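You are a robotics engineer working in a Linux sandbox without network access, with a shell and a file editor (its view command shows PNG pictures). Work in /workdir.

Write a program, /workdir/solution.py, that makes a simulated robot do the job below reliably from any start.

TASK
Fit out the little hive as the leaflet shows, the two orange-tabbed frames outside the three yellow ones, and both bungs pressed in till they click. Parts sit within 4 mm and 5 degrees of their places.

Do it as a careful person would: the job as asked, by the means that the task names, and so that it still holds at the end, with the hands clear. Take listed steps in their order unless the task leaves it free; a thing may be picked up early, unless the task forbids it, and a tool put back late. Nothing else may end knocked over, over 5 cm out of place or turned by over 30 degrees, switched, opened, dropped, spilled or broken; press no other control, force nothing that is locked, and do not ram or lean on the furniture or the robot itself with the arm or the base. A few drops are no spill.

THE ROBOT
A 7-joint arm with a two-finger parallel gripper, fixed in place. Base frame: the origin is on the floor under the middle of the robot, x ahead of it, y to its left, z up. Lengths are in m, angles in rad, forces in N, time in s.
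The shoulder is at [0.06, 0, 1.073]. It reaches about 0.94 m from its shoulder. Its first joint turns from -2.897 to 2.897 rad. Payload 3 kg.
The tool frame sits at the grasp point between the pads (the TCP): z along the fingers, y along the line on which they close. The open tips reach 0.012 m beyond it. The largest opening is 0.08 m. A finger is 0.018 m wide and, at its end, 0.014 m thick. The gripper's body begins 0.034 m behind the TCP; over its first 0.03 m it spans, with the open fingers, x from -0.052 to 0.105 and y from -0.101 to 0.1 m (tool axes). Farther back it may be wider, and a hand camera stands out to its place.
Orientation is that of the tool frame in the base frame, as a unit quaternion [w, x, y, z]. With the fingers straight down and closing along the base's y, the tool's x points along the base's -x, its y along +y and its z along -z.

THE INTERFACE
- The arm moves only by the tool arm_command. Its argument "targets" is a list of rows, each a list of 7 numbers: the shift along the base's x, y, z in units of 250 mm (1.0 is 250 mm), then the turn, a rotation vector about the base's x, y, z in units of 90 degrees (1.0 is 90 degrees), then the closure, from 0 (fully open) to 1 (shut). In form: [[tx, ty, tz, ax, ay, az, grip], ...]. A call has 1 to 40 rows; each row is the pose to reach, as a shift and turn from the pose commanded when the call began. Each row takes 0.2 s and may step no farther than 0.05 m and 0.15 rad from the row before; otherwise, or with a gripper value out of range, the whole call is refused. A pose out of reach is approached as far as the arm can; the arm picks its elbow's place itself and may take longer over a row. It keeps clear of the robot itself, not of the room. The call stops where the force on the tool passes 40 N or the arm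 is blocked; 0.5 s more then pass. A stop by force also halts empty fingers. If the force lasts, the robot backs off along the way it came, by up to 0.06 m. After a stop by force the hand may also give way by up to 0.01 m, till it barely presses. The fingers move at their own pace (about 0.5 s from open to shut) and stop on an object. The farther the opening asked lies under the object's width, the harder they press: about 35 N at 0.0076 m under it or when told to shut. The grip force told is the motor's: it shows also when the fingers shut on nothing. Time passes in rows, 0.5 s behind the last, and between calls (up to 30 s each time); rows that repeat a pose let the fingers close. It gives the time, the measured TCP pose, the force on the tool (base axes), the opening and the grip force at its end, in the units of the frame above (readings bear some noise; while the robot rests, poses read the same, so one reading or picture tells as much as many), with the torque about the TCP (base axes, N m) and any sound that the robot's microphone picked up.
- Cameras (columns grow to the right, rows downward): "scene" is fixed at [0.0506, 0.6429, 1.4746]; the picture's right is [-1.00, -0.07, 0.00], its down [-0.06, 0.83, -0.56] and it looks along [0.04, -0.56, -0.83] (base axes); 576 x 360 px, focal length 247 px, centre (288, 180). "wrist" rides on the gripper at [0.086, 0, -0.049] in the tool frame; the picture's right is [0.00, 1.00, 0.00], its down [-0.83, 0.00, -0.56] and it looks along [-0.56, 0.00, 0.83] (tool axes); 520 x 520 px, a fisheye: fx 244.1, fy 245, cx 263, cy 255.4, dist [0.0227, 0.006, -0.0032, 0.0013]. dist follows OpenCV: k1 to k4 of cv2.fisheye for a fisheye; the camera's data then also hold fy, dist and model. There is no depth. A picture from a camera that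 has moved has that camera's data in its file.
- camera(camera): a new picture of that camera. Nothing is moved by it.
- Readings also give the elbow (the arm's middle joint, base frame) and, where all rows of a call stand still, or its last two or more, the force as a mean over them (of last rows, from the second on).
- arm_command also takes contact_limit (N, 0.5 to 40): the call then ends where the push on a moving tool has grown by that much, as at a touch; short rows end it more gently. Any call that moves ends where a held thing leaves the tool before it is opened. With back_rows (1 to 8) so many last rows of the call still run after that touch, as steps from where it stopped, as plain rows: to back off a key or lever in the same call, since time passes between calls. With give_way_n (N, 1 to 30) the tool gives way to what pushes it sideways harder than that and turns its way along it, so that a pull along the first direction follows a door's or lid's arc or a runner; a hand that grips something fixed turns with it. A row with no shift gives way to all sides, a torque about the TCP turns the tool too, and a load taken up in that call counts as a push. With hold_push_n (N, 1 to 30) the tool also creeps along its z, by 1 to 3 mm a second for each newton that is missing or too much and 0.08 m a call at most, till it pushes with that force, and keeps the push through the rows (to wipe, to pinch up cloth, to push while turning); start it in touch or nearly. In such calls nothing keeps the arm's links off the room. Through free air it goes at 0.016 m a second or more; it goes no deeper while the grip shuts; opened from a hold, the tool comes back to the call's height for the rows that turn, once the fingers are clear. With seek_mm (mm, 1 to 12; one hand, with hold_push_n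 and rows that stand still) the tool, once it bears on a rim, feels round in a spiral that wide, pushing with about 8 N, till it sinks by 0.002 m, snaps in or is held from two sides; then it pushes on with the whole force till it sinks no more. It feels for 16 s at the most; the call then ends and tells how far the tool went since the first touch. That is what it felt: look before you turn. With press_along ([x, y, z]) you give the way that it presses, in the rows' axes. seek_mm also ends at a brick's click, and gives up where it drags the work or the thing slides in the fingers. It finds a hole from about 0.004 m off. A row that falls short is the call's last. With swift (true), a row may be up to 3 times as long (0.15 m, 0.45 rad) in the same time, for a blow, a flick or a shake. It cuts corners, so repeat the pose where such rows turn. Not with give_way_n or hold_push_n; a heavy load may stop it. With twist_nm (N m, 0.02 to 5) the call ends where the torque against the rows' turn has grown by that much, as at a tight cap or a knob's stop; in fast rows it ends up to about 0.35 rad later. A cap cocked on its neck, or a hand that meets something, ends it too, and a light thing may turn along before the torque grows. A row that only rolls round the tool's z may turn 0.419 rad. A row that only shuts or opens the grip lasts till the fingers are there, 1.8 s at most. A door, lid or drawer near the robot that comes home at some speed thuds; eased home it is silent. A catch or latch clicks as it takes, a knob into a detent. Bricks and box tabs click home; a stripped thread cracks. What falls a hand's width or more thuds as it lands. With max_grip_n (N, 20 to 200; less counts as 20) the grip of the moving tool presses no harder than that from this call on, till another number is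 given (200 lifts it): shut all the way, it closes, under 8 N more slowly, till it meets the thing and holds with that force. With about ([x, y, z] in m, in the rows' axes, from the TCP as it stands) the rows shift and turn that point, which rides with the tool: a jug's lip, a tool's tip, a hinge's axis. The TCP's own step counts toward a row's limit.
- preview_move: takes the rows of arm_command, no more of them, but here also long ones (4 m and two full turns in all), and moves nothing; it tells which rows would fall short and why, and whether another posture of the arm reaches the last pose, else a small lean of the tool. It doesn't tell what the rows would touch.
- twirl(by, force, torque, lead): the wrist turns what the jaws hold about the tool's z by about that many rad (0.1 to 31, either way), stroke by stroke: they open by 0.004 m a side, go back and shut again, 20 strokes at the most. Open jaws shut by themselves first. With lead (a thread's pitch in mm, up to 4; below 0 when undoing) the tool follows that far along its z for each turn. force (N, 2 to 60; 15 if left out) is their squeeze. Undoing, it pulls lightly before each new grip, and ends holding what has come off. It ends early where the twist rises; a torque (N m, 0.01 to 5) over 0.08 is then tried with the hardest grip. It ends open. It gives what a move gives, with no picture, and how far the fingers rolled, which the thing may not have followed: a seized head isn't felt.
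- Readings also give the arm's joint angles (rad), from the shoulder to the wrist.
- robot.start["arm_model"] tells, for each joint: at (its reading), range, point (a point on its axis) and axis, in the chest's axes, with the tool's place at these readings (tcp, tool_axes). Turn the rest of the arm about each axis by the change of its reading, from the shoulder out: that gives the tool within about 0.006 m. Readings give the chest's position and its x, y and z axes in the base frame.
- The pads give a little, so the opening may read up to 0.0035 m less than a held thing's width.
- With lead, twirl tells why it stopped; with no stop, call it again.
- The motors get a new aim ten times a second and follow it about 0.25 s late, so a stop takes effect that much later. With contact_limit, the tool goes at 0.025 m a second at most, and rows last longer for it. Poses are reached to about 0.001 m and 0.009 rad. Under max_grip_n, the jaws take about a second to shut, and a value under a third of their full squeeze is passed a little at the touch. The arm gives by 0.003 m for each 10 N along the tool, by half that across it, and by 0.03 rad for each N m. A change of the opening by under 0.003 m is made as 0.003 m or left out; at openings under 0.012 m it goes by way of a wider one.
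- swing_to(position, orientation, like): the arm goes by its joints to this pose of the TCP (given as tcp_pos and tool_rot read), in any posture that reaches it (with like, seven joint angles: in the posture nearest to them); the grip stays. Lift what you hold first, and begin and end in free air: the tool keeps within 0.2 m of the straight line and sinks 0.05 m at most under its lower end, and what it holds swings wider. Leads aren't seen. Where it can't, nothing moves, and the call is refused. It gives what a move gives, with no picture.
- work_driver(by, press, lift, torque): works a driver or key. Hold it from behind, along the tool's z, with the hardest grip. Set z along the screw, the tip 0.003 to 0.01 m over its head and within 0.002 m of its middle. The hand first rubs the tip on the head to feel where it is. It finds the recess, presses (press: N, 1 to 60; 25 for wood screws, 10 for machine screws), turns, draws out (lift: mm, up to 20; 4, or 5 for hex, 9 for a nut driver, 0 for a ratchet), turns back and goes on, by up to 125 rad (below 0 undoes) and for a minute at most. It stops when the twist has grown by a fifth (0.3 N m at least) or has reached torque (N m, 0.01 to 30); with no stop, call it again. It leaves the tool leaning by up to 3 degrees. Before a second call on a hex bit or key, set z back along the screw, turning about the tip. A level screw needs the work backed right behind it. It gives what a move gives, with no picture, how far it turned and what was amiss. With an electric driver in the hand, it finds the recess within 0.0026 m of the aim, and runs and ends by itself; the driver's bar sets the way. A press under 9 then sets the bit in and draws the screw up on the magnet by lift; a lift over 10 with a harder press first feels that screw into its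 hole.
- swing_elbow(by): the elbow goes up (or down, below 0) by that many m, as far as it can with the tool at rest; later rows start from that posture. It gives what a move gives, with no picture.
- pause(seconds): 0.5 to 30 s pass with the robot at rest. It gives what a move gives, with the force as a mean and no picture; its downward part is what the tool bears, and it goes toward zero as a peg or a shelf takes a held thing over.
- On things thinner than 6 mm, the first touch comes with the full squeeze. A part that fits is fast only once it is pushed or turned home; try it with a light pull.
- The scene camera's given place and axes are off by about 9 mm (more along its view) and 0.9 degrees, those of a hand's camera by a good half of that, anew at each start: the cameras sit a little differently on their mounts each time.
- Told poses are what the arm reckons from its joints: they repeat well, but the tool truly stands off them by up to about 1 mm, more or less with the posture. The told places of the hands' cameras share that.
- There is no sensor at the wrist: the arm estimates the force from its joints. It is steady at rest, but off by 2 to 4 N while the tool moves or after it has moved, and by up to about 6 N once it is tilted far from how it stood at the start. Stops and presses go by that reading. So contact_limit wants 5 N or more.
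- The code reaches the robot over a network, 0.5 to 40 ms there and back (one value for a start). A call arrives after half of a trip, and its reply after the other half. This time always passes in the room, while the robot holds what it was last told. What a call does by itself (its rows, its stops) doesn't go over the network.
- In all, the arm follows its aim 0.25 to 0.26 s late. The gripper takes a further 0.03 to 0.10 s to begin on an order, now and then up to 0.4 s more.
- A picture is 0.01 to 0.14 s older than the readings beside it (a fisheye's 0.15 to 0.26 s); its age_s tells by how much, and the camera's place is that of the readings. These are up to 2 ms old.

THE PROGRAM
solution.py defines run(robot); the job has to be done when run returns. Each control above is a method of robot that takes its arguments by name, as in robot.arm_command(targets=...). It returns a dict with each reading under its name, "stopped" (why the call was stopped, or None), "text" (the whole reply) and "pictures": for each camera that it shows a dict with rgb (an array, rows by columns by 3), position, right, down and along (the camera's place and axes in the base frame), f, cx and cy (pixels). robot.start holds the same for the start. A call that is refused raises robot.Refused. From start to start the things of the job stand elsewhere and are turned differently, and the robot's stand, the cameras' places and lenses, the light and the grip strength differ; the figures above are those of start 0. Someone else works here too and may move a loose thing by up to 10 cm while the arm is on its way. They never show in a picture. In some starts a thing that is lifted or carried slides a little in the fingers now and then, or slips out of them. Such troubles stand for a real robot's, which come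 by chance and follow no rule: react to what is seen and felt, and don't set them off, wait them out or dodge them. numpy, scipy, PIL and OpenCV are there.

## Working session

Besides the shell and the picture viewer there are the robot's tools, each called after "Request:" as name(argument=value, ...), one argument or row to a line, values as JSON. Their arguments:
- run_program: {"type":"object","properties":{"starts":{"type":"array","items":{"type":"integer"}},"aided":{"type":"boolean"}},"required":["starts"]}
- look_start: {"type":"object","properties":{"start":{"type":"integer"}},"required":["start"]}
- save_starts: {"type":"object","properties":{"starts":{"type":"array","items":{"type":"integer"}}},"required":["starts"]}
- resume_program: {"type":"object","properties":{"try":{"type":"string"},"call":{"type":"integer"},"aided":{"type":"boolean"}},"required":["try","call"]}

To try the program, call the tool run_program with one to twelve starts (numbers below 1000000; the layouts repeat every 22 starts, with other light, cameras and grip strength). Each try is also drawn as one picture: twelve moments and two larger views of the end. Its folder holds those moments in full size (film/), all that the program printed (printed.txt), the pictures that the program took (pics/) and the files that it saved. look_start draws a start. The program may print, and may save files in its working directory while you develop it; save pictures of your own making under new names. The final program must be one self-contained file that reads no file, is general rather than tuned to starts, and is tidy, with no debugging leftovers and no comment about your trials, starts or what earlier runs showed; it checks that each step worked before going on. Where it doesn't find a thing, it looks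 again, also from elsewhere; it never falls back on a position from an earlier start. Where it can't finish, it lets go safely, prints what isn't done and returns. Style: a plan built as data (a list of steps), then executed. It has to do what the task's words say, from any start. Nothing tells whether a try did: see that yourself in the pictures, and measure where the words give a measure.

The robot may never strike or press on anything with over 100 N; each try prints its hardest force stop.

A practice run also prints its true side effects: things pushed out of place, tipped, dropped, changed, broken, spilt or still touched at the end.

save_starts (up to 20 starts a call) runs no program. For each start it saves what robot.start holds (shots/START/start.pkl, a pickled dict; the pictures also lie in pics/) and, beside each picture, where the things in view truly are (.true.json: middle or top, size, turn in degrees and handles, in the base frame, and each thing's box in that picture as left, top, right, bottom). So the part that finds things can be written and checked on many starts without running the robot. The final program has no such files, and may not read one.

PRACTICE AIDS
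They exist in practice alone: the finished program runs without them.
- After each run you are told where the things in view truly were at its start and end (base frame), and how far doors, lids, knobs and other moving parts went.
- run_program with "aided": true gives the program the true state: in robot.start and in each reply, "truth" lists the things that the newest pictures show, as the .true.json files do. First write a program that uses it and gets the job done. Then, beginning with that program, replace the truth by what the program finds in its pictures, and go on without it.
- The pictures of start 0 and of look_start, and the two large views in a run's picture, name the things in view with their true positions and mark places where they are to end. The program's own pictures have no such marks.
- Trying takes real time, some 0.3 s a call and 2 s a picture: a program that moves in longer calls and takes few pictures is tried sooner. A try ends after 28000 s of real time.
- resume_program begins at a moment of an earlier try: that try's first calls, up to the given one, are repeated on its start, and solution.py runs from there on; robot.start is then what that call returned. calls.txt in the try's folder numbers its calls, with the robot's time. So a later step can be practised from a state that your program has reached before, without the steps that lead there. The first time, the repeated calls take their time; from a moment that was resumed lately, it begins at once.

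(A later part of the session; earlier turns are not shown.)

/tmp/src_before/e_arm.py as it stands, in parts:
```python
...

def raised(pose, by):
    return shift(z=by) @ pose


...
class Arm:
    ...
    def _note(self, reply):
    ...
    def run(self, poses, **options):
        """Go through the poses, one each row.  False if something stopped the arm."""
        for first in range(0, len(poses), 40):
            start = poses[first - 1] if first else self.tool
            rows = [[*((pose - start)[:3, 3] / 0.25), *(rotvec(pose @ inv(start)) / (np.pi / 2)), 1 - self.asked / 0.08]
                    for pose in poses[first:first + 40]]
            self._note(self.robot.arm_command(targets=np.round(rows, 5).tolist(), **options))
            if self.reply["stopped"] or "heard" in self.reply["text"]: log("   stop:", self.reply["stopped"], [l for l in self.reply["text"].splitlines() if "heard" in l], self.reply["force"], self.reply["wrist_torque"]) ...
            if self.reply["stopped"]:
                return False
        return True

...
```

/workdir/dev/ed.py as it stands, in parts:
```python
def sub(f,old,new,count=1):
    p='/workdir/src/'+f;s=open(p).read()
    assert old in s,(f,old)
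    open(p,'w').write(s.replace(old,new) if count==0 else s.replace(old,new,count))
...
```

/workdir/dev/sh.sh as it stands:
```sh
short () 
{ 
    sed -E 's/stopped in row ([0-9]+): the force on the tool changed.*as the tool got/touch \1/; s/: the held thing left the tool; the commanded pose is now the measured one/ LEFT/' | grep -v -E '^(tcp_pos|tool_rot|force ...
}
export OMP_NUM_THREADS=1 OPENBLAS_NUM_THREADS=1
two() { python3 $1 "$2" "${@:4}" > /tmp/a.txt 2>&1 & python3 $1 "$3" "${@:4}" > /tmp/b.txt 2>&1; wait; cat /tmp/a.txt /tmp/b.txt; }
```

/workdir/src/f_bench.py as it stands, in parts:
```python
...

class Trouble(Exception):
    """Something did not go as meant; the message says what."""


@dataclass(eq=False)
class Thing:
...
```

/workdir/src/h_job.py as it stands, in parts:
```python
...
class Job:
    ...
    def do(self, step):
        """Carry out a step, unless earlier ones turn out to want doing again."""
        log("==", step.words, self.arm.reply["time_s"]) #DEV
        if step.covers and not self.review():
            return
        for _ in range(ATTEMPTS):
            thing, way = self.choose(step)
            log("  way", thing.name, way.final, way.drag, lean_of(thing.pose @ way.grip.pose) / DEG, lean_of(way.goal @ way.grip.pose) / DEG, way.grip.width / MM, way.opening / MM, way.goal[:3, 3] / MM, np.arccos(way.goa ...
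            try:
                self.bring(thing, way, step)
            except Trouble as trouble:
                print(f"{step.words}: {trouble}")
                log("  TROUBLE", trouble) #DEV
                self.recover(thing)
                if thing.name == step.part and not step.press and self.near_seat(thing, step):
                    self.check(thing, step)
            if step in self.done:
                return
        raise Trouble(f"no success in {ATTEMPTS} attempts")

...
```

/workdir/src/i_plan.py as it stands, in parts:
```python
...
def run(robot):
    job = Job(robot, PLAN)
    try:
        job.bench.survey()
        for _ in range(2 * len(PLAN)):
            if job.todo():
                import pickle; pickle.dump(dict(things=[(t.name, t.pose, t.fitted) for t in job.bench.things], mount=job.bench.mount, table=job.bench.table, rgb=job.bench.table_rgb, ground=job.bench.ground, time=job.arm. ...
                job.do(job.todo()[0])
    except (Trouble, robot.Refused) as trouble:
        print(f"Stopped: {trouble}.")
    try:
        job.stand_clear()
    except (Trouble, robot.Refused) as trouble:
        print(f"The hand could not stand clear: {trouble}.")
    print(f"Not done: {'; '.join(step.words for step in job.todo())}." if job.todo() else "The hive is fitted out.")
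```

```bash
cd /workdir; cat src/d_search.py
```

```text
# ---------------------------------------------------------------- finding things

# log(red/green), log(blue/green) and log(green), each against the table's; then how much they vary.
TINTS = {
    "table": (0.01, 0.0, -0.05, 0.038, 0.038, 0.4),
    "blue": (-0.35, 0.28, 0.3, 0.09, 0.08, 0.45),
    "green": (-0.4, -0.2, -0.6, 0.14, 0.14, 0.7),
    "red": (0.76, 0.06, -0.4, 0.17, 0.08, 0.45),
    "orange": (0.53, -0.29, -0.15, 0.12, 0.1, 0.45),
    "comb": (0.45, -0.47, -0.4, 0.11, 0.11, 0.65),
    "yellow": (0.01, -0.54, 0.55, 0.06, 0.13, 0.38),
    "sheet": (0.04, -0.43, 0.3, 0.065, 0.1, 0.7),
    "gold": (0.19, -0.46, 0.15, 0.1, 0.13, 0.5),
    "cork": (0.14, -0.22, 0.3, 0.065, 0.06, 0.45),
    "pine": (0.03, -0.125, 0.72, 0.06, 0.06, 0.22),
    "wood": (0.09, -0.16, 0.15, 0.07, 0.07, 0.6),
    "slate": (-0.085, 0.1, 0.43, 0.04, 0.05, 0.25),
    "grey": (-0.07, 0.07, 0.3, 0.055, 0.07, 0.5),
    "white": (-0.11, 0.12, 0.9, 0.05, 0.07, 0.25),
    "dark": (-0.16, 0.055, -0.6, 0.06, 0.06, 0.5),
    "stripes": (0.0, 0.0, 0.0, 0.03, 0.03, 0.3),
}


def strangeness(view, colour, table_rgb):
    """For each pixel, how far its tint is from that material's: the square of the distance, in spreads."""
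    if colour == "stripes":
        light = np.log(view.image.mean(2) + 8)
        ripple = np.clip(400 * np.abs(light - cv2.GaussianBlur(light, (0, 0), 2)), 0, 100)
        return np.float32((100 - cv2.medianBlur(np.uint8(ripple), 11)) / 15) ** 2
    logs = np.log((view.image / table_rgb + 0.05) / 1.05)
    tint = np.dstack([logs[..., 0] - logs[..., 1], logs[..., 2] - logs[..., 1], logs[..., 1]])
    return (((tint - TINTS[colour][:3]) / TINTS[colour][3:]) ** 2).sum(2).astype(np.float32)


def likeness(view, colour, table_rgb):
    """For each pixel, how much it looks like that material: 0 to 1."""
    if colour not in view.likeness:
        own, table = (strangeness(view, c, table_rgb) for c in (colour, "table"))
        view.likeness[colour] = np.clip(0.5 + (table - own) / 4, 0, 1) / (1 + (own / 7) ** 3)
    return view.likeness[colour]


def colour_share(shape, pose, views, table_rgb, others=(), only=None):
    """How much of the thing's visible surface has the colour that it should have."""
    values = []
    for view in views:
        eye = apply(inv(pose), view.eye)
        sight = unit(eye - shape.face)
        index = np.flatnonzero(((sight * shape.normal).sum(1) > 0.3) & np.isin(shape.face_colour, only or list(TINTS)))
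        index = index[::1 + len(index) // 400]
        index = index[view.shows(apply(pose, shape.face[index]), others)]
        index = index[~shape.hides(eye, shape.face[index] + 0.5 * MM * sight[index])]
        for colour in set(shape.face_colour[index]):
            pixels = view.pixels(apply(pose, shape.face[index[shape.face_colour[index] == colour]]))
            values += list(view.sample(pixels[None], likeness(view, colour, table_rgb))[0])
    return np.sum(values) / (len(values) + 3)


def stencil(shape, rest, colours):
    """Points of the resting thing that show from above, and points beside it: (place, colour, weight)."""
    random = np.random.default_rng(2)
    above = apply(inv(rest), np.array([0, 0, 50.0]))
    top = np.flatnonzero((shape.normal @ rest[2, :3] > 0.6) & np.isin(shape.face_colour, colours))
    top = top[~shape.hides(above, shape.face[top] + 0.5 * MM * rest[2, :3])]
    marks = []
    for colour in set(shape.face_colour[top]):
        points = apply(rest, shape.face[top[shape.face_colour[top] == colour]])
        inside = points[random.permutation(len(points))[:60]]
        angles = random.uniform(0, 2 * np.pi, 1500)
        beside = points[random.integers(len(points), size=1500)] + 12 * MM * np.c_[np.cos(angles), np.sin(angles), 0 * angles]
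        beside = beside[cKDTree(points[:, :2]).query(beside[:, :2])[0] > 7 * MM][:60]
        marks += [(p, colour, 1 / len(inside)) for p in inside] + [(p, colour, -0.7 / len(beside)) for p in beside]
    count = len(set(shape.face_colour[top]))
    return [(p, colour, weight / count) for p, colour, weight in marks]


def likely_poses(kind, rests, views, table, table_rgb, area, others, count):
    """The resting poses within the area (low and high corner) that the colours speak for most."""
    cell, layer = 4 * MM, 7 * MM
    rim = int(kind.shape.radius / cell) + 6
    xs, ys = (np.arange(low - rim * cell, high + rim * cell, cell) for low, high in zip(*area))
    floor = np.stack(np.meshgrid(xs, ys, [0.0], indexing="ij"), -1).reshape(-1, 3)
    maps = {}

    def votes(colour, level):
        if (colour, level) not in maps:
            points = floor + (0, 0, table + level * layer)
            total, weight = np.zeros(len(points)), np.full(len(points), 0.3)
            for view in views:
                near = np.minimum((0.35 / np.linalg.norm(points - view.eye, axis=1)) ** 2, 2) * view.shows(points, others)
                pixels = view.pixels(points).reshape(len(xs), len(ys), 2)
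                total += near * view.sample(pixels, likeness(view, colour, table_rgb)).ravel()
                weight += near
            maps[colour, level] = (total / weight).reshape(len(xs), len(ys)).astype(np.float32)
        return maps[colour, level]

    peaks = []
    for rest in rests:
        marks = stencil(kind.shape, rest, kind.colours)
        round_ = kind.round and abs(rest[2, 2]) > 0.99
        for yaw in [0.0] if round_ else np.arange(0, 2 * np.pi, min(12 * DEG, 7 * MM / kind.shape.radius)):
            score = np.zeros((len(xs) - 2 * rim, len(ys) - 2 * rim), np.float32)
            places = apply(turn(z=yaw), np.array([mark[0] for mark in marks]))
            for (x, y, z), (_, colour, weight) in zip(places, marks):
                i, j = rim + round(x / cell), rim + round(y / cell)
                score += np.float32(weight) * votes(colour, round(z / layer))[i:i + len(score), j:j + score.shape[1]]
            best = (score >= cv2.dilate(score, np.ones((7, 7)))) & (score > 0.12)
            peaks += [(score[i, j], shift(xs[i + rim], ys[j + rim], table) @ turn(z=yaw) @ rest)
                      for i, j in np.argwhere(best)]
    poses = []
    for _, pose in sorted(peaks, key=lambda peak: -peak[0])[:400]:
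        if len(poses) < count and not any(kind.same(pose, other, 15 * MM, 20 * DEG) for other in poses):
            poses.append(pose)
    return poses


class Clues:
    """Where in a view the given colours show although the known things don't account for them."""

    def __init__(self, view, colours, known, table, table_rgb):
        self.view = view
        size = view.rgb.shape[1::-1]
        rays = view.rays(np.dstack(np.meshgrid(*[np.arange(0.5, n, 2) for n in size])))
        ends = (view.eye + rays * np.minimum((view.eye[2] - table) / np.maximum(-rays[..., 2:], 1e-3), 1)).reshape(-1, 3)
        expected = np.full(len(ends), "table", object)
        for shape, pose in known:
            share, piece = shape.first_hit(apply(inv(pose), view.eye), apply(inv(pose), ends))
            ends = view.eye + share[:, None] * (ends - view.eye)
            expected[share < 1] = shape.colours[piece[share < 1]]

        def picture(values):
            return cv2.resize(np.float32(values).reshape(rays.shape[:2]), size, interpolation=cv2.INTER_NEAREST)

        def density(colour):
            return (1 + strangeness(view, colour, table_rgb) / 8) ** -5.5 / np.prod(TINTS[colour][3:]) / 1000

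        self.depth = picture(np.linalg.norm(ends - view.eye, axis=1) * view.shows(ends))
        usual = 0.004 + np.max([density(colour) * cv2.dilate(picture(expected == colour), np.ones((3, 3)))
                                for colour in set(expected) & set(TINTS)], 0)
        own = np.array([0.005 + density(colour) for colour in colours], np.float32)
        self.evidence = (own - usual) / (own + usual)

    def at(self, points, colours):
        """For points with these colours (by number): the evidence from -1 to 1, and whether they show at all."""
        column, row = np.moveaxis(np.clip(self.view.pixels(points) + 0.5, 0, len(self.depth) - 1).astype(int), -1, 0)
        shown = np.linalg.norm(points - self.view.eye, axis=-1) < self.depth[row, column] + 4 * MM
        return self.evidence[colours, row, column] * shown, shown


class Hunt:
    """The search for a thing that may lie in any way, within a box (low and high corner)."""
    CELL = 4 * MM

    def __init__(self, kind, views, known, table, table_rgb, bounds):
        self.kind, self.shape, self.bounds = kind, kind.shape, bounds
        self.random = np.random.default_rng(3)
        self.colours = sorted(set(self.shape.face_colour) & set(TINTS))
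        self.clues = [Clues(view, self.colours, known, table, table_rgb) for view in views]
        self.ways = unit(self.random.normal(size=(250, 3)))
        self.exposed = np.array([np.maximum(self.shape.normal @ way, 0)
                                 * ~self.shape.hides(self.shape.middle + 0.3 * way, self.shape.face + 0.5 * MM * way)
                                 for way in self.ways])
        self.cells = np.stack(np.meshgrid(*[np.arange(low, high, self.CELL) for low, high in bounds.T], indexing="ij"), -1)
        self.solid = self.cells[..., 2] < table - 2 * MM
        for shape, pose in known:
            corners = apply(pose, shape.corners)
            near = ((self.cells > corners.min(0)) & (self.cells < corners.max(0))).all(-1)
            self.solid[near] |= shape.distance(apply(inv(pose), self.cells[near])) < -1.5 * MM

    def marks(self, count):
        """Some of the thing's face points, a fair number of each colour: indices, colours and weights."""
        faces = [np.flatnonzero(self.shape.face_colour == colour) for colour in self.colours]
        shares = np.sqrt([len(face) for face in faces])
        picked = [self.random.permutation(face)[:int(count * share / shares.sum()) + 1] for face, share in zip(faces, shares)]
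        sizes = [len(some) for some in picked]
        return np.concatenate(picked), np.repeat(range(len(faces)), sizes), np.repeat(shares / shares.sum() / sizes, sizes)

    def score(self, poses, marks):
        """How much the clues speak for each pose, less what of the thing would be inside others."""
        index, colours, weights = marks
        points = apply_each(poses, self.shape.face[index])
        total, exposed = 0, self.exposed[:, index]
        for clues in self.clues:
            eye = np.einsum("nij,ni->nj", poses[:, :3, :3], clues.view.eye - poses[:, :3, 3]) - self.shape.middle
            total = total + exposed[(eye @ self.ways.T).argmax(1)] * clues.at(points, colours)[0]
        cells = np.clip((points - self.bounds[0]) / self.CELL + 0.5, 0, np.array(self.solid.shape) - 1).astype(int)
        return (total * 4 / len(self.clues) - 1.5 * self.solid[tuple(np.moveaxis(cells, -1, 0))]) @ weights

    def guesses(self, count):
        """Poses that put some point of the thing where its colour shows in all views."""
        spots = self.cells[::2, ::2][~self.solid[::2, ::2]]
        seen = [clues.at(spots, np.arange(len(self.colours))[:, None]) for clues in self.clues]
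        merit = np.maximum(sum(evidence for evidence, _ in seen) / (0.7 + sum(shown for _, shown in seen)), 0) ** 6 + 1e-12
        poses = np.tile(np.eye(4), (count, 1, 1))
        poses[:, :3, :3] = Rotation.random(count, random_state=self.random).as_matrix()
        index, colours, _ = self.marks(300)
        anchors = self.random.integers(len(index), size=count)
        for colour, row in enumerate(merit):
            some = colours[anchors] == colour
            poses[some, :3, 3] = (self.random.choice(spots, some.sum(), p=row / row.sum())
                                  - np.einsum("nij,nj->ni", poses[some, :3, :3], self.shape.face[index[anchors[some]]]))
        return poses

    def varied(self, poses, count, size):
        """For each pose: itself, some that are turned over, and others at random around it."""
        steps = np.tile(np.eye(4), (len(poses), count, 1, 1))
        scale = size * self.random.uniform(0.2, 1, (len(poses), count, 1))
        turns = self.random.normal(0, 20 * DEG, (len(poses), count, 3)) * scale
        turns[:, 1:4] = np.eye(3) * self.random.choice([np.pi, np.pi / 2, -np.pi / 2], (len(poses), 3, 1))
        steps[..., :3, :3] = Rotation.from_rotvec(turns.reshape(-1, 3)).as_matrix().reshape(-1, count, 3, 3)
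        steps[..., :3, 3] = (self.random.normal(0, 0.2 * self.shape.radius, turns.shape) * scale
                             + self.shape.middle - steps[..., :3, :3] @ self.shape.middle)
        steps[:, 0] = np.eye(4)
        return poses[:, None] @ steps

    def best(self, count):
        """The likeliest poses, unlike each other."""
        poses = self.guesses(12000)
        scores = self.score(poses, self.marks(50))
        for keep, size, marks in ((240, 1, 70), (120, 0.7, 90), (60, 0.4, 130), (30, 0.25, 200), (count, 0.12, 300)):
            poses, marks = self.unlike(poses[np.argsort(-scores)], keep), self.marks(marks)
            for _ in range(3):
                tries = self.varied(poses, 14 + 480 // keep, size)
                table = self.score(tries.reshape(-1, 4, 4), marks).reshape(len(poses), -1)
                poses, scores = tries[np.arange(len(poses)), table.argmax(1)], table.max(1)
        return list(poses)

    def unlike(self, poses, count):
        """The first so many poses, leaving out those that are much like an earlier one."""
        poses = poses[:4 * count]
        middles = poses[:, :3, :3] @ self.shape.middle + poses[:, :3, 3]
        alike = np.linalg.norm(middles[:, None] - middles, axis=2) < 0.2 * self.shape.radius
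        for axis in [2] if self.kind.round else [2, 0]:
            cosines = poses[:, :3, axis] @ poses[:, :3, axis].T
            alike &= (cosines if axis == 2 or len(self.kind.twins) == 1 else np.abs(cosines)) > np.cos(14 * DEG)
        kept = []
        for k in range(len(poses)):
            if len(kept) < count and not alike[k, kept].any():
                kept.append(k)
        return poses[kept]
```

```bash
cd /workdir; python3 - <<'E'
import sys;sys.path.insert(0,'dev')
from ed import *
sub('f_bench.py','''class Trouble(Exception):
    """Something did not go as meant; the message says what."""


''','')
sub('e_arm.py','''def raised(pose, by):''','''class Trouble(Exception):
    """Something did not go as meant; the message says what."""


def raised(pose, by):''')
sub('e_arm.py','''            self._note(self.robot.arm_command(targets=np.round(rows, 5).tolist(), **options))
''','''            try:
                self._note(self.robot.arm_command(targets=np.round(rows, 5).tolist(), **options))
            except self.robot.Refused as refusal:
                raise Trouble(f"a move was refused: {refusal}") from refusal
''')
sub('i_plan.py','except (Trouble, robot.Refused) as trouble','except Trouble as trouble',0)
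E
python3 dev/build.py dev/x_log.py; python3 -c "import solution"
```

```text
2094 lines
```

Request:
run_program(
  starts=[30,31,32,33,34,35,36,37,38,39,40,41],
  aided=true,
)

```text
start 30: the program did not end by itself; ended at 39 s after 25 calls; force stops 0; side effects: none; picture: runs/021_start30/film.png
truly, at the start (base frame, m): hive box middle [0.788, 0.199, 0.805], turned -88.0 degrees; full comb frame middle [0.755, -0.124, 0.797], turned -90.0 degrees; wax sheet frame middle [0.755, -0.01, 0.797], turned -90.0 degrees; wax sheet frame middle [0.755, -0.086, 0.797], turned -90.0 degrees; wax sheet frame middle [0.755, -0.2, 0.797], turned -90.0 degrees; full comb frame middle [0.755, -0.162, 0.797], turned -90.0 degrees; queen excluder grid middle [0.755, -0.048, 0.794], turned -90.0 degrees; green feeder middle [0.644, -0.185, 0.766], turned -177.0 degrees; cork float middle [0.874, -0.314, 0.763], turned 21.0 degrees; entrance gate middle [0.59, 0.131, 0.752], turned -127.0 degrees; crown board middle [0.536, 0.39, 0.754], turned 83.0 degrees; hive roof middle [0.721, 0.547, 0.777], turned -92.0 degrees; red bung middle [0.589, 0.024, 0.751], turned -83.0 degrees; red bung middle [0.598, -0.054, 0.751], turned -111.0 degrees
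truly, at the end (base frame, m): hive box middle [0.788, 0.199, 0.805], turned -88.0 degrees; full comb frame middle [0.755, -0.124, 0.797], turned -90.0 degrees; wax sheet frame middle [0.755, -0.01, 0.797], turned -90.0 degrees; wax sheet frame middle [0.755, -0.086, 0.797], turned -90.0 degrees; wax sheet frame middle [0.755, -0.2, 0.797], turned -90.0 degrees; full comb frame middle [0.755, -0.162, 0.797], turned -90.0 degrees; queen excluder grid middle [0.755, -0.048, 0.794], turned -90.0 degrees; green feeder middle [0.644, -0.185, 0.766], turned -177.0 degrees; entrance gate middle [0.59, 0.131, 0.752], turned -127.0 degrees; crown board middle [0.536, 0.39, 0.754], turned 83.0 degrees; hive roof middle [0.721, 0.547, 0.777], turned -92.0 degrees; red bung middle [0.589, 0.024, 0.751], turned -83.0 degrees; red bung middle [0.598, -0.054, 0.751], turned -111.0 degrees

start 31: the program ran to its end; ended at 879 s after 411 calls; force stops 0; side effects: none; picture: runs/021_start31/film.png
truly, at the start (base frame, m): hive box middle [0.716, 0.305, 0.805], turned 80.0 degrees; full comb frame middle [0.705, -0.024, 0.797], turned -90.0 degrees; wax sheet frame middle [0.705, 0.09, 0.797], turned -90.0 degrees; wax sheet frame middle [0.705, 0.014, 0.797], turned -90.0 degrees; wax sheet frame middle [0.705, -0.1, 0.797], turned -90.0 degrees; full comb frame middle [0.705, -0.062, 0.797], turned -90.0 degrees; queen excluder grid middle [0.705, 0.052, 0.794], turned -90.0 degrees; green feeder middle [0.528, 0.02, 0.766], turned -93.0 degrees; cork float middle [0.561, -0.092, 0.763], turned -165.0 degrees; entrance gate middle [0.51, 0.361, 0.752], turned -47.0 degrees; crown board middle [0.503, 0.571, 0.754], turned -86.0 degrees; hive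 roof middle [0.708, 0.617, 0.777], turned -78.0 degrees; red bung middle [0.565, 0.191, 0.751], turned -31.0 degrees; red bung middle [0.51, 0.118, 0.751], turned -80.0 degrees
truly, at the end (base frame, m): hive box middle [0.715, 0.306, 0.805], turned 80.0 degrees; hive roof middle [0.701, 0.308, 0.896], turned -100.0 degrees; hive leaflet middle [0.957, 0.58, 0.873], turned -84.0 degrees
feeder behind the grid: the fingers missed the feeder
The hive is fitted out.

start 32: the program ran to its end; ended at 836 s after 389 calls; force stops 0; side effects: none; picture: runs/021_start32/film.png
truly, at the start (base frame, m): hive box middle [0.687, 0.233, 0.805], turned -127.0 degrees; full comb frame middle [0.705, -0.074, 0.797], turned -90.0 degrees; wax sheet frame middle [0.705, 0.04, 0.797], turned -90.0 degrees; wax sheet frame middle [0.705, -0.036, 0.797], turned -90.0 degrees; wax sheet frame middle [0.705, -0.15, 0.797], turned -90.0 degrees; full comb frame middle [0.705, -0.112, 0.797], turned -90.0 degrees; queen excluder grid middle [0.705, 0.002, 0.794], turned -90.0 degrees; green feeder middle [0.513, 0.032, 0.766], turned 103.0 degrees; cork float middle [0.569, -0.07, 0.763], turned 33.0 degrees; entrance gate middle [0.431, 0.153, 0.752], turned 123.0 degrees; crown board middle [0.499, 0.544, 0.754], turned -89.0 degrees; hive roof middle [0.713, 0.55, 0.777], turned -81.0 degrees; red bung middle [0.503, 0.383, 0.751], turned -56.0 degrees; red bung middle [0.501, 0.315, 0.751], turned -105.0 degrees
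truly, at the end (base frame, m): hive box middle [0.687, 0.231, 0.805], turned -127.0 degrees; hive roof middle [0.7, 0.221, 0.896], turned -127.0 degrees; hive leaflet middle [0.985, 0.411, 0.873], turned -85.0 degrees
The hive is fitted out.

start 33: the program ran to its end; ended at 1769 s after 811 calls; force stops 0; side effects: none; picture: runs/021_start33/film.png
truly, at the start (base frame, m): hive box middle [0.812, 0.218, 0.805], turned 8.0 degrees; full comb frame middle [0.805, -0.024, 0.797], turned -90.0 degrees; wax sheet frame middle [0.805, 0.09, 0.797], turned -90.0 degrees; wax sheet frame middle [0.805, 0.014, 0.797], turned -90.0 degrees; wax sheet frame middle [0.805, -0.1, 0.797], turned -90.0 degrees; full comb frame middle [0.805, -0.062, 0.797], turned -90.0 degrees; queen excluder grid middle [0.805, 0.052, 0.794], turned -90.0 degrees; green feeder middle [0.863, -0.196, 0.766], turned 116.0 degrees; cork float middle [0.609, -0.144, 0.763], turned 152.0 degrees; entrance gate middle [0.631, 0.057, 0.752], turned -140.0 degrees; crown board middle [0.602, 0.635, 0.754], turned -90.0 degrees; hive roof middle [0.777, 0.545, 0.777], turned -90.0 degrees; red bung middle [0.616, 0.325, 0.751], turned 52.0 degrees; red bung middle [0.586, 0.256, 0.751], turned -143.0 degrees
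truly, at the end (base frame, m): hive box middle [0.764, 0.218, 0.805], turned -6.0 degrees; entrance gate middle [0.756, 0.151, 0.787], turned -6.0 degrees; hive roof middle [0.765, 0.233, 0.896], turned 174.0 degrees
float in the feeder: the float has shifted too far in the fingers
float in the feeder: the float has shifted too far in the fingers
float in the feeder: the float has shifted too far in the fingers
gate in front of the entrance: stopped in row 6: the held thing left the tool; the commanded pose is now the measured one
second bung pressed in: stopped in row 10: the held thing left the tool; the commanded pose is now the measured one
second bung pressed in: the bung slipped out of the fingers
The hive is fitted out.

start 34: the program ran to its end; ended at 959 s after 428 calls; force stops 0; side effects: none; picture: runs/021_start34/film.png
truly, at the start (base frame, m): hive box middle [0.779, 0.223, 0.805], turned 94.0 degrees; full comb frame middle [0.755, -0.074, 0.797], turned -90.0 degrees; wax sheet frame middle [0.755, 0.04, 0.797], turned -90.0 degrees; wax sheet frame middle [0.755, -0.036, 0.797], turned -90.0 degrees; wax sheet frame middle [0.755, -0.15, 0.797], turned -90.0 degrees; full comb frame middle [0.755, -0.112, 0.797], turned -90.0 degrees; queen excluder grid middle [0.755, 0.002, 0.794], turned -90.0 degrees; green feeder middle [0.609, 0.084, 0.766], turned 21.0 degrees; cork float middle [0.586, -0.056, 0.763], turned 67.0 degrees; entrance gate middle [0.492, 0.143, 0.749], turned -2.0 degrees; crown board middle [0.574, 0.568, 0.754], turned 86.0 degrees; hive roof middle [0.764, 0.51, 0.777], turned -96.0 degrees; red bung middle [0.579, 0.207, 0.751], turned -78.0 degrees; red bung middle [0.58, 0.267, 0.751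], turned 165.0 degrees
truly, at the end (base frame, m): hive box middle [0.741, 0.219, 0.805], turned 93.0 degrees; hive roof middle [0.725, 0.219, 0.896], turned 93.0 degrees; hive leaflet middle [1.011, 0.438, 0.873], turned -82.0 degrees
second bung pressed in: the fingers missed the bung
roof on top: the hand met something on its way to the roof
roof on top: the hand met something on its way to the roof
The hive is fitted out.

start 35: the program ran to its end; ended at 959 s after 448 calls; force stops 0; side effects: none; picture: runs/021_start35/film.png
truly, at the start (base frame, m): hive box middle [0.683, 0.132, 0.805], turned 7.0 degrees; full comb frame middle [0.705, -0.124, 0.797], turned -90.0 degrees; wax sheet frame middle [0.705, -0.01, 0.797], turned -90.0 degrees; wax sheet frame middle [0.705, -0.086, 0.797], turned -90.0 degrees; wax sheet frame middle [0.705, -0.2, 0.797], turned -90.0 degrees; full comb frame middle [0.705, -0.162, 0.797], turned -90.0 degrees; queen excluder grid middle [0.705, -0.048, 0.794], turned -90.0 degrees; green feeder middle [0.593, -0.262, 0.766], turned -2.0 degrees; cork float middle [0.517, -0.048, 0.763], turned -107.0 degrees; entrance gate middle [0.452, 0.159, 0.752], turned 45.0 degrees; crown board middle [0.568, 0.62, 0.754], turned 92.0 degrees; hive roof middle [0.715, 0.366, 0.777], turned 6.0 degrees; red bung middle [0.473, 0.269, 0.751], turned -59.0 degrees; red bung middle [0.465, 0.389, 0.751], turned 129.0 degrees
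truly, at the end (base frame, m): hive box middle [0.686, 0.132, 0.805], turned 7.0 degrees; entrance gate middle [0.694, 0.065, 0.787], turned 7.0 degrees; hive roof middle [0.683, 0.147, 0.896], turned 7.0 degrees; hive leaflet middle [0.993, 0.418, 0.873], turned -90.0 degrees
gate in front of the entrance: the gate slipped out of the fingers
gate in front of the entrance: stopped in row 7: the held thing left the tool; the commanded pose is now the measured one
second bung pressed in: the fingers missed the bung
The hive is fitted out.

start 36: the program ran to its end; ended at 1474 s after 670 calls; force stops 0; side effects: none; picture: runs/021_start36/film.png
truly, at the start (base frame, m): hive box middle [0.786, 0.211, 0.805], turned -96.0 degrees; full comb frame middle [0.805, -0.124, 0.797], turned -90.0 degrees; wax sheet frame middle [0.805, -0.01, 0.797], turned -90.0 degrees; wax sheet frame middle [0.805, -0.086, 0.797], turned -90.0 degrees; wax sheet frame middle [0.805, -0.2, 0.797], turned -90.0 degrees; full comb frame middle [0.805, -0.162, 0.797], turned -90.0 degrees; queen excluder grid middle [0.805, -0.048, 0.794], turned -90.0 degrees; green feeder middle [0.667, 0.014, 0.766], turned -66.0 degrees; cork float middle [0.655, -0.126, 0.763], turned 140.0 degrees; entrance gate middle [0.55, -0.026, 0.752], turned 55.0 degrees; crown board middle [0.615, 0.51, 0.754], turned -90.0 degrees; hive roof middle [0.789, 0.52, 0.777], turned -95.0 degrees; red bung middle [0.611, 0.226, 0.751], turned 19.0 degrees; red bung middle [0.574, 0.158, 0.751], turned 60.0 degrees
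truly, at the end (base frame, m): hive box middle [0.788, 0.209, 0.805], turned -96.0 degrees; entrance gate middle [0.721, 0.216, 0.787], turned -96.0 degrees; hive roof middle [0.803, 0.207, 0.896], turned 84.0 degrees; hive leaflet middle [1.037, 0.386, 0.873], turned -99.0 degrees
feeder behind the grid: the fingers missed the feeder
gate in front of the entrance: stopped in row 6: the held thing left the tool; the commanded pose is now the measured one
gate in front of the entrance: the gate does not go in
second bung pressed in: stopped in row 22: the held thing left the tool; the commanded pose is now the measured one
The hive is fitted out.

start 37: the program ran to its end; ended at 1123 s after 508 calls; force stops 0; side effects: none; picture: runs/021_start37/film.png
truly, at the start (base frame, m): hive box middle [0.703, 0.192, 0.805], turned -176.0 degrees; full comb frame middle [0.705, -0.124, 0.797], turned -90.0 degrees; wax sheet frame middle [0.705, -0.01, 0.797], turned -90.0 degrees; wax sheet frame middle [0.705, -0.086, 0.797], turned -90.0 degrees; wax sheet frame middle [0.705, -0.2, 0.797], turned -90.0 degrees; full comb frame middle [0.705, -0.162, 0.797], turned -90.0 degrees; queen excluder grid middle [0.705, -0.048, 0.794], turned -90.0 degrees; green feeder middle [0.487, -0.008, 0.766], turned -102.0 degrees; cork float middle [0.591, -0.073, 0.763], turned 10.0 degrees; entrance gate middle [0.468, -0.128, 0.752], turned 59.0 degrees; crown board middle [0.502, 0.458, 0.754], turned -94.0 degrees; hive roof middle [0.704, 0.543, 0.777], turned -100.0 degrees; red bung middle [0.524, 0.169, 0.751], turned 31.0 degrees; red bung middle [0.586, 0.014, 0.751], turned 100.0 degrees
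truly, at the end (base frame, m): hive box middle [0.7, 0.191, 0.805], turned -177.0 degrees; entrance gate middle [0.696, 0.258, 0.787], turned -177.0 degrees; hive roof middle [0.701, 0.174, 0.896], turned 3.0 degrees; hive leaflet middle [0.975, 0.381, 0.873], turned -94.0 degrees
feeder behind the grid: the fingers missed the feeder
gate in front of the entrance: stopped in row 9: the held thing left the tool; the commanded pose is now the measured one
gate in front of the entrance: the hand met something on its way to the gate
The hive is fitted out.

start 38: the program ran to its end; ended at 813 s after 371 calls; force stops 0; side effects: none; picture: runs/021_start38/film.png
truly, at the start (base frame, m): hive box middle [0.675, 0.208, 0.805], turned -173.0 degrees; full comb frame middle [0.705, -0.074, 0.797], turned -90.0 degrees; wax sheet frame middle [0.705, 0.04, 0.797], turned -90.0 degrees; wax sheet frame middle [0.705, -0.036, 0.797], turned -90.0 degrees; wax sheet frame middle [0.705, -0.15, 0.797], turned -90.0 degrees; full comb frame middle [0.705, -0.112, 0.797], turned -90.0 degrees; queen excluder grid middle [0.705, 0.002, 0.794], turned -90.0 degrees; green feeder middle [0.538, -0.006, 0.766], turned 45.0 degrees; cork float middle [0.52, -0.189, 0.763], turned -74.0 degrees; entrance gate middle [0.453, 0.386, 0.752], turned 61.0 degrees; crown board middle [0.497, 0.562, 0.754], turned -90.0 degrees; hive roof middle [0.699, 0.584, 0.777], turned -73.0 degrees; red bung middle [0.481, 0.271, 0.751], turned 5.0 degrees; red bung middle [0.699, 0.394, 0.751], turned -18.0 degrees
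truly, at the end (base frame, m): hive box middle [0.673, 0.207, 0.805], turned -173.0 degrees; hive roof middle [0.673, 0.191, 0.896], turned 7.0 degrees
The hive is fitted out.

start 39: the program ran to its end; ended at 882 s after 430 calls; force stops 0; side effects: none; picture: runs/021_start39/film.png
truly, at the start (base frame, m): hive box middle [0.756, 0.174, 0.805], turned -90.0 degrees; full comb frame middle [0.755, -0.124, 0.797], turned -90.0 degrees; wax sheet frame middle [0.755, -0.01, 0.797], turned -90.0 degrees; wax sheet frame middle [0.755, -0.086, 0.797], turned -90.0 degrees; wax sheet frame middle [0.755, -0.2, 0.797], turned -90.0 degrees; full comb frame middle [0.755, -0.162, 0.797], turned -90.0 degrees; queen excluder grid middle [0.755, -0.048, 0.794], turned -90.0 degrees; green feeder middle [0.611, -0.05, 0.766], turned -46.0 degrees; cork float middle [0.54, -0.251, 0.763], turned -81.0 degrees; entrance gate middle [0.494, 0.072, 0.749], turned 125.0 degrees; crown board middle [0.566, 0.468, 0.754], turned -94.0 degrees; hive roof middle [0.784, 0.534, 0.777], turned -77.0 degrees; red bung middle [0.621, 0.258, 0.751], turned -39.0 degrees; red bung middle [0.556, 0.207, 0.751], turned -9.0 degrees
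truly, at the end (base frame, m): hive box middle [0.757, 0.173, 0.805], turned -90.0 degrees; entrance gate middle [0.689, 0.172, 0.787], turned -90.0 degrees; hive roof middle [0.773, 0.173, 0.896], turned 90.0 degrees; hive leaflet middle [1.026, 0.446, 0.873], turned -91.0 degrees
float in the feeder: stopped in row 20: the held thing left the tool; the commanded pose is now the measured one
float in the feeder: the float slipped out of the fingers
The hive is fitted out.

start 40: the program ran to its end; ended at 874 s after 400 calls; force stops 0; side effects: none; picture: runs/021_start40/film.png
truly, at the start (base frame, m): hive box middle [0.701, 0.279, 0.805], turned -92.0 degrees; full comb frame middle [0.705, -0.024, 0.797], turned -90.0 degrees; wax sheet frame middle [0.705, 0.09, 0.797], turned -90.0 degrees; wax sheet frame middle [0.705, 0.014, 0.797], turned -90.0 degrees; wax sheet frame middle [0.705, -0.1, 0.797], turned -90.0 degrees; full comb frame middle [0.705, -0.062, 0.797], turned -90.0 degrees; queen excluder grid middle [0.705, 0.052, 0.794], turned -90.0 degrees; green feeder middle [0.53, 0.021, 0.766], turned -153.0 degrees; cork float middle [0.442, 0.178, 0.763], turned 2.0 degrees; entrance gate middle [0.515, -0.16, 0.752], turned 168.0 degrees; crown board middle [0.511, 0.59, 0.754], turned -96.0 degrees; hive roof middle [0.691, 0.643, 0.777], turned -89.0 degrees; red bung middle [0.552, 0.318, 0.751], turned 156.0 degrees; red bung middle [0.555, 0.258, 0.751], turned 118.0 degrees
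truly, at the end (base frame, m): hive box middle [0.701, 0.278, 0.805], turned -91.0 degrees; entrance gate middle [0.633, 0.28, 0.787], turned -91.0 degrees; hive roof middle [0.717, 0.277, 0.896], turned -91.0 degrees; hive leaflet middle [0.952, 0.456, 0.873], turned -80.0 degrees
The hive is fitted out.

start 41: the program ran to its end; ended at 854 s after 391 calls; force stops 0; side effects: none; picture: runs/021_start41/film.png
truly, at the start (base frame, m): hive box middle [0.636, 0.226, 0.805], turned -80.0 degrees; full comb frame middle [0.705, -0.074, 0.797], turned -90.0 degrees; wax sheet frame middle [0.705, 0.04, 0.797], turned -90.0 degrees; wax sheet frame middle [0.705, -0.036, 0.797], turned -90.0 degrees; wax sheet frame middle [0.705, -0.15, 0.797], turned -90.0 degrees; full comb frame middle [0.705, -0.112, 0.797], turned -90.0 degrees; queen excluder grid middle [0.705, 0.002, 0.794], turned -90.0 degrees; green feeder middle [0.57, 0.017, 0.766], turned 83.0 degrees; cork float middle [0.584, -0.182, 0.763], turned -135.0 degrees; entrance gate middle [0.569, -0.071, 0.752], turned 135.0 degrees; crown board middle [0.504, 0.561, 0.754], turned -91.0 degrees; hive roof middle [0.699, 0.548, 0.777], turned -84.0 degrees; red bung middle [0.477, 0.369, 0.751], turned -77.0 degrees; red bung middle [0.452, 0.244, 0.751], turned -135.0 degrees
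truly, at the end (base frame, m): hive box middle [0.636, 0.224, 0.805], turned -80.0 degrees; entrance gate middle [0.569, 0.212, 0.787], turned -80.0 degrees; hive roof middle [0.651, 0.226, 0.896], turned -80.0 degrees; hive leaflet middle [0.958, 0.395, 0.873], turned -79.0 degrees
second bung pressed in: the fingers missed the bung
The hive is fitted out.
```

```bash
cd /workdir; . dev/sh.sh; cat runs/021_start30/printed.txt | tail -20 | cut -c1-200; tail -12 runs/021_start30/log.txt | cut -c1-200; ls runs/021_start30; head -c 900 runs/021_start31/looks.jsonl
```

```text
hive [0.58, 0.53, 0.26, 0.19, 0.19]
crown board [0.76, 0.75, 0.75, 0.21, 0.1]
roof [0.66, 0.66, 0.66, 0.34, 0.13]
orange frame [0.33, 0.27, 0.2, 0.2, 0.19, 0.18, 0.16]
yellow frame [0.36, 0.35, 0.34, 0.18, 0.16, 0.15, 0.14, 0.13, 0.13]
grid [0.47, 0.47, 0.14, 0.12, 0.01, 0.01, 0.01, 0.01, 0.0, 0.0]
feeder [0.52, 0.52, 0.25, 0.22, 0.16]
float [0.5, 0.49, 0.1, 0.09, 0.09]
bung [0.7, 0.68]
holder [0.56, 0.28, 0.24, 0.23, 0.14]
calls.txt
film
film.png
log.txt
looks.jsonl
pics
printed.txt
solution.py
{"t": null, "opening": 0.08, "held": null, "truth": [{"name": "hive box", "centre": [0.716, 0.305, 0.805], "size": [0.248, 0.172, 0.131], "yaw": 80.0, "tilt": 0, "foot_top_z": [0.74, 0.871]}, {"name": "full comb frame", "centre": [0.705, -0.024, 0.797], "size": [0.02, 0.116, 0.094], "yaw": -90.0, "tilt": 0, "foot_top_z": [0.75, 0.844]}, {"name": "wax sheet frame", "centre": [0.705, 0.09, 0.797], "size": [0.02, 0.116, 0.094], "yaw": -90.0, "tilt": 0, "foot_top_z": [0.75, 0.844]}, {"name": "wax sheet frame", "centre": [0.705, 0.014, 0.797], "size": [0.02, 0.116, 0.094], "yaw": -90.0, "tilt": 0, "foot_top_z": [0.75, 0.844]}, {"name": "wax sheet frame", "centre": [0.705, -0.1, 0.797], "size": [0.02, 0.116, 0.094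], "yaw": -90.0, "tilt": 0, "foot_top_z": [0.75, 0.844]}, {"name": "full comb frame", "centre": [0.705, -0.062, 0.797], "size": [0.02, 0.116, 0.094], "yaw": -90.0, "tilt": 0, "foot_to
```

View /workdir/runs/021_start33/film.png

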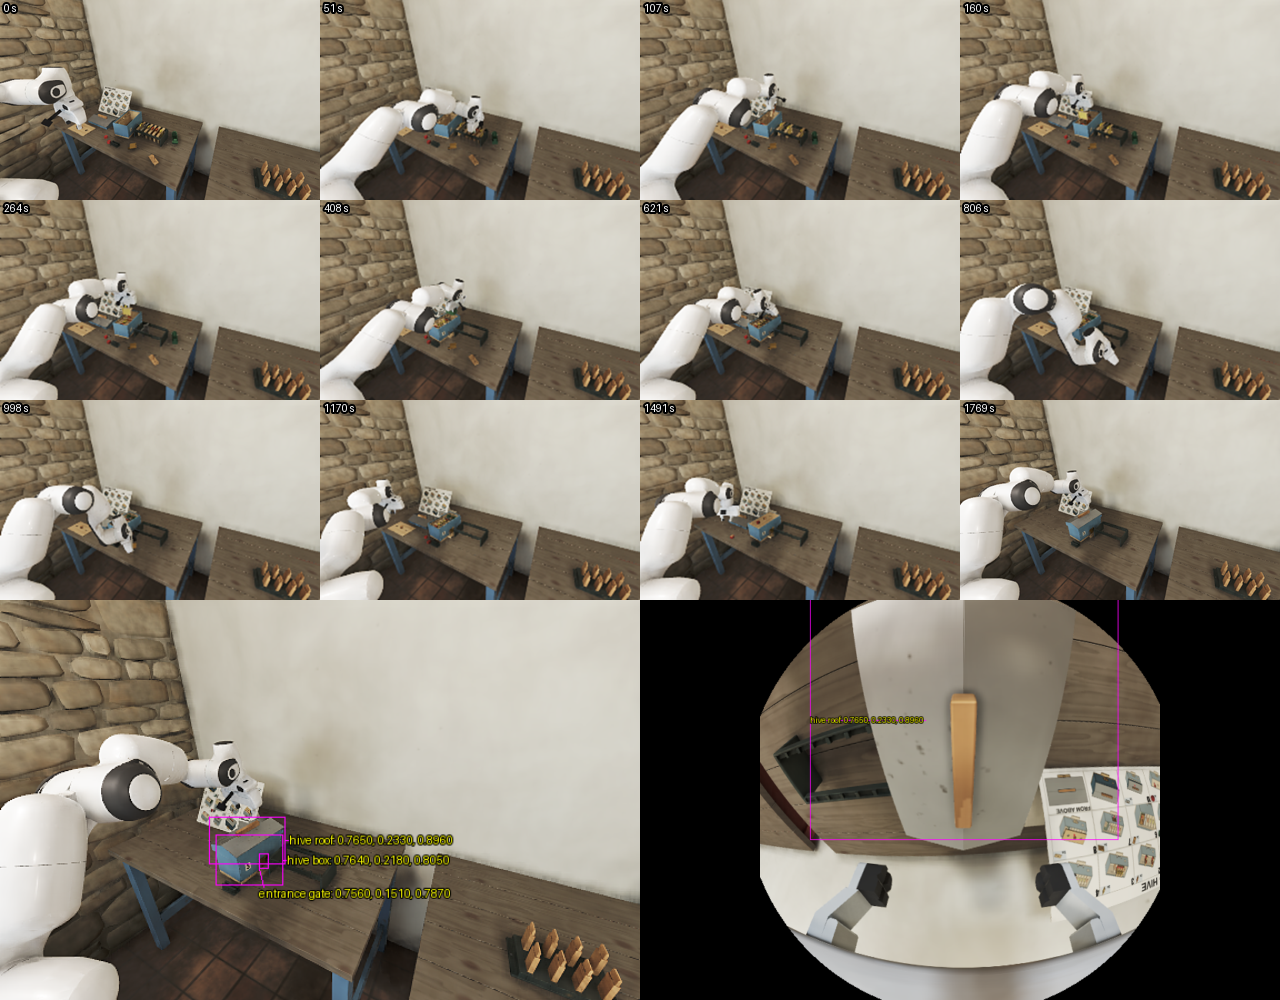

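```bash
cd /workdir; free -m; cat /sys/fs/cgroup/memory.max /sys/fs/cgroup/memory.events 2>/dev/null; cat dev/t_stock.py; wc -c runs/021_start30/printed.txt; tail -3 runs/021_start30/calls.txt; ls -la --time-style=full-iso runs/021_start30 runs/021_start31 | cut -c24-
```

```text
               total        used        free      shared  buff/cache   available
Mem:            3984         372        3615          13         224        3612
Swap:              0           0           0
import sys;sys.path.insert(0,'/workdir/dev')
from t_col import *
NAMES={'hive':HIVE,'rack':RACK,'roof':ROOF,'crown board':CROWN,'holder':HOLDER,'feeder':FEEDER,'float':FLOAT,'bung':BUNG,'gate':GATE,'orange frame':SH['full comb frame'],'yellow frame':SH['wax sheet frame'],'grid':GRID}
def report(b,s):
    it=world(s);o=''
    for t in b.things:
        c=[(np.linalg.norm(apply(T,sh.middle)-t.middle),T) for sh,T in it if sh is NAMES[t.name]]
        d,T=min(c,key=lambda p:p[0]);a=min(apart(T@w,t.pose)[1] for w in t.kind.twins)
        o+=f"{t.name[:4]} {d/MM:.1f}/{0 if t.kind.round else a/DEG:.1f} "
    print(' =>',s,f'table {b.table:.4f}',o,'MISSING',b.missing())
if __name__=='__main__':
  if 'q' in sys.argv: S.log=lambda *a:None
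  for s in [int(a) for a in sys.argv[1:] if a.isdigit()]:
    V=run_views(f'012_start{s}');b=Bench(None);t0=time.time()
    b.take_stock(V[1:9]);print(time.time()-t0)
    report(b,s)
0 runs/021_start30/printed.txt
23 37.6 s swing_to
24 39.2 s arm_command
25 39.2 s camera


nt    4096 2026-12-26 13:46:25.896064078 +0000 .
nt    4096 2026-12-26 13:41:46.368052288 +0000 ..
nt     469 1970-01-01 00:00:00.000000000 +0000 calls.txt
nt    4096 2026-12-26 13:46:25.728064071 +0000 film
nt 1457801 1970-01-01 00:00:00.000000000 +0000 film.png
nt     428 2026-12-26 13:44:00.884057961 +0000 log.txt
nt   18207 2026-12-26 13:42:45.984054802 +0000 looks.jsonl
nt    4096 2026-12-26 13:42:45.925800390 +0000 pics
nt       0 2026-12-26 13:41:46.924052311 +0000 printed.txt
nt  109012 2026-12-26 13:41:46.372052288 +0000 solution.py



nt    4096 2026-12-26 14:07:28.884117349 +0000 .
nt    4096 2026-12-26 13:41:46.368052288 +0000 ..
nt    9222 1970-01-01 00:00:00.000000000 +0000 calls.txt
nt    4096 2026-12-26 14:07:28.844117347 +0000 film
nt 1579959 1970-01-01 00:00:00.000000000 +0000 film.png
nt   12531 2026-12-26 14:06:26.520114718 +0000 log.txt
nt  299209 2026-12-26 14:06:26.492114717 +0000 looks.jsonl
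nt    4096 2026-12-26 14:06:26.480114716 +0000 pics
nt      78 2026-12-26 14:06:30.520114887 +0000 printed.txt
nt  109012 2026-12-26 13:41:45.935193921 +0000 solution.py
nt    4279 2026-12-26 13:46:38.189940148 +0000 state0.pkl
nt    4289 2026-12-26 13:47:48.943387585 +0000 state1.pkl
nt    4289 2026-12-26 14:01:28.599451538 +0000 state10.pkl
nt    4298 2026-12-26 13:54:39.715107881 +0000 state108.pkl
nt    4289 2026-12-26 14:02:36.085978868 +0000 state11.pkl
nt    4308 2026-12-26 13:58:39.522821555 +0000 state111.pkl
nt    4308 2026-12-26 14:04:48.116439984 +0000 state116.pkl
nt    4289 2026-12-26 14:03:57.559820663 +0000 state12.pkl
nt    4289 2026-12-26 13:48:57.305812771 +0000 state2.pkl
nt    4279 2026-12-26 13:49:54.648162346 +0000 state3.pkl
nt    4279 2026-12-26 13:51:02.707731226 +0000 state4.pkl
nt    4289 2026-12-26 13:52:19.066166962 +0000 state5.pkl
nt    4289 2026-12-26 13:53:23.401007687 +0000 state6.pkl
nt    4279 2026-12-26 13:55:35.582805381 +0000 state7.pkl
nt    4289 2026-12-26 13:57:39.347768775 +0000 state8.pkl
nt    4289 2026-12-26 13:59:55.322111901 +0000 state9.pkl
```

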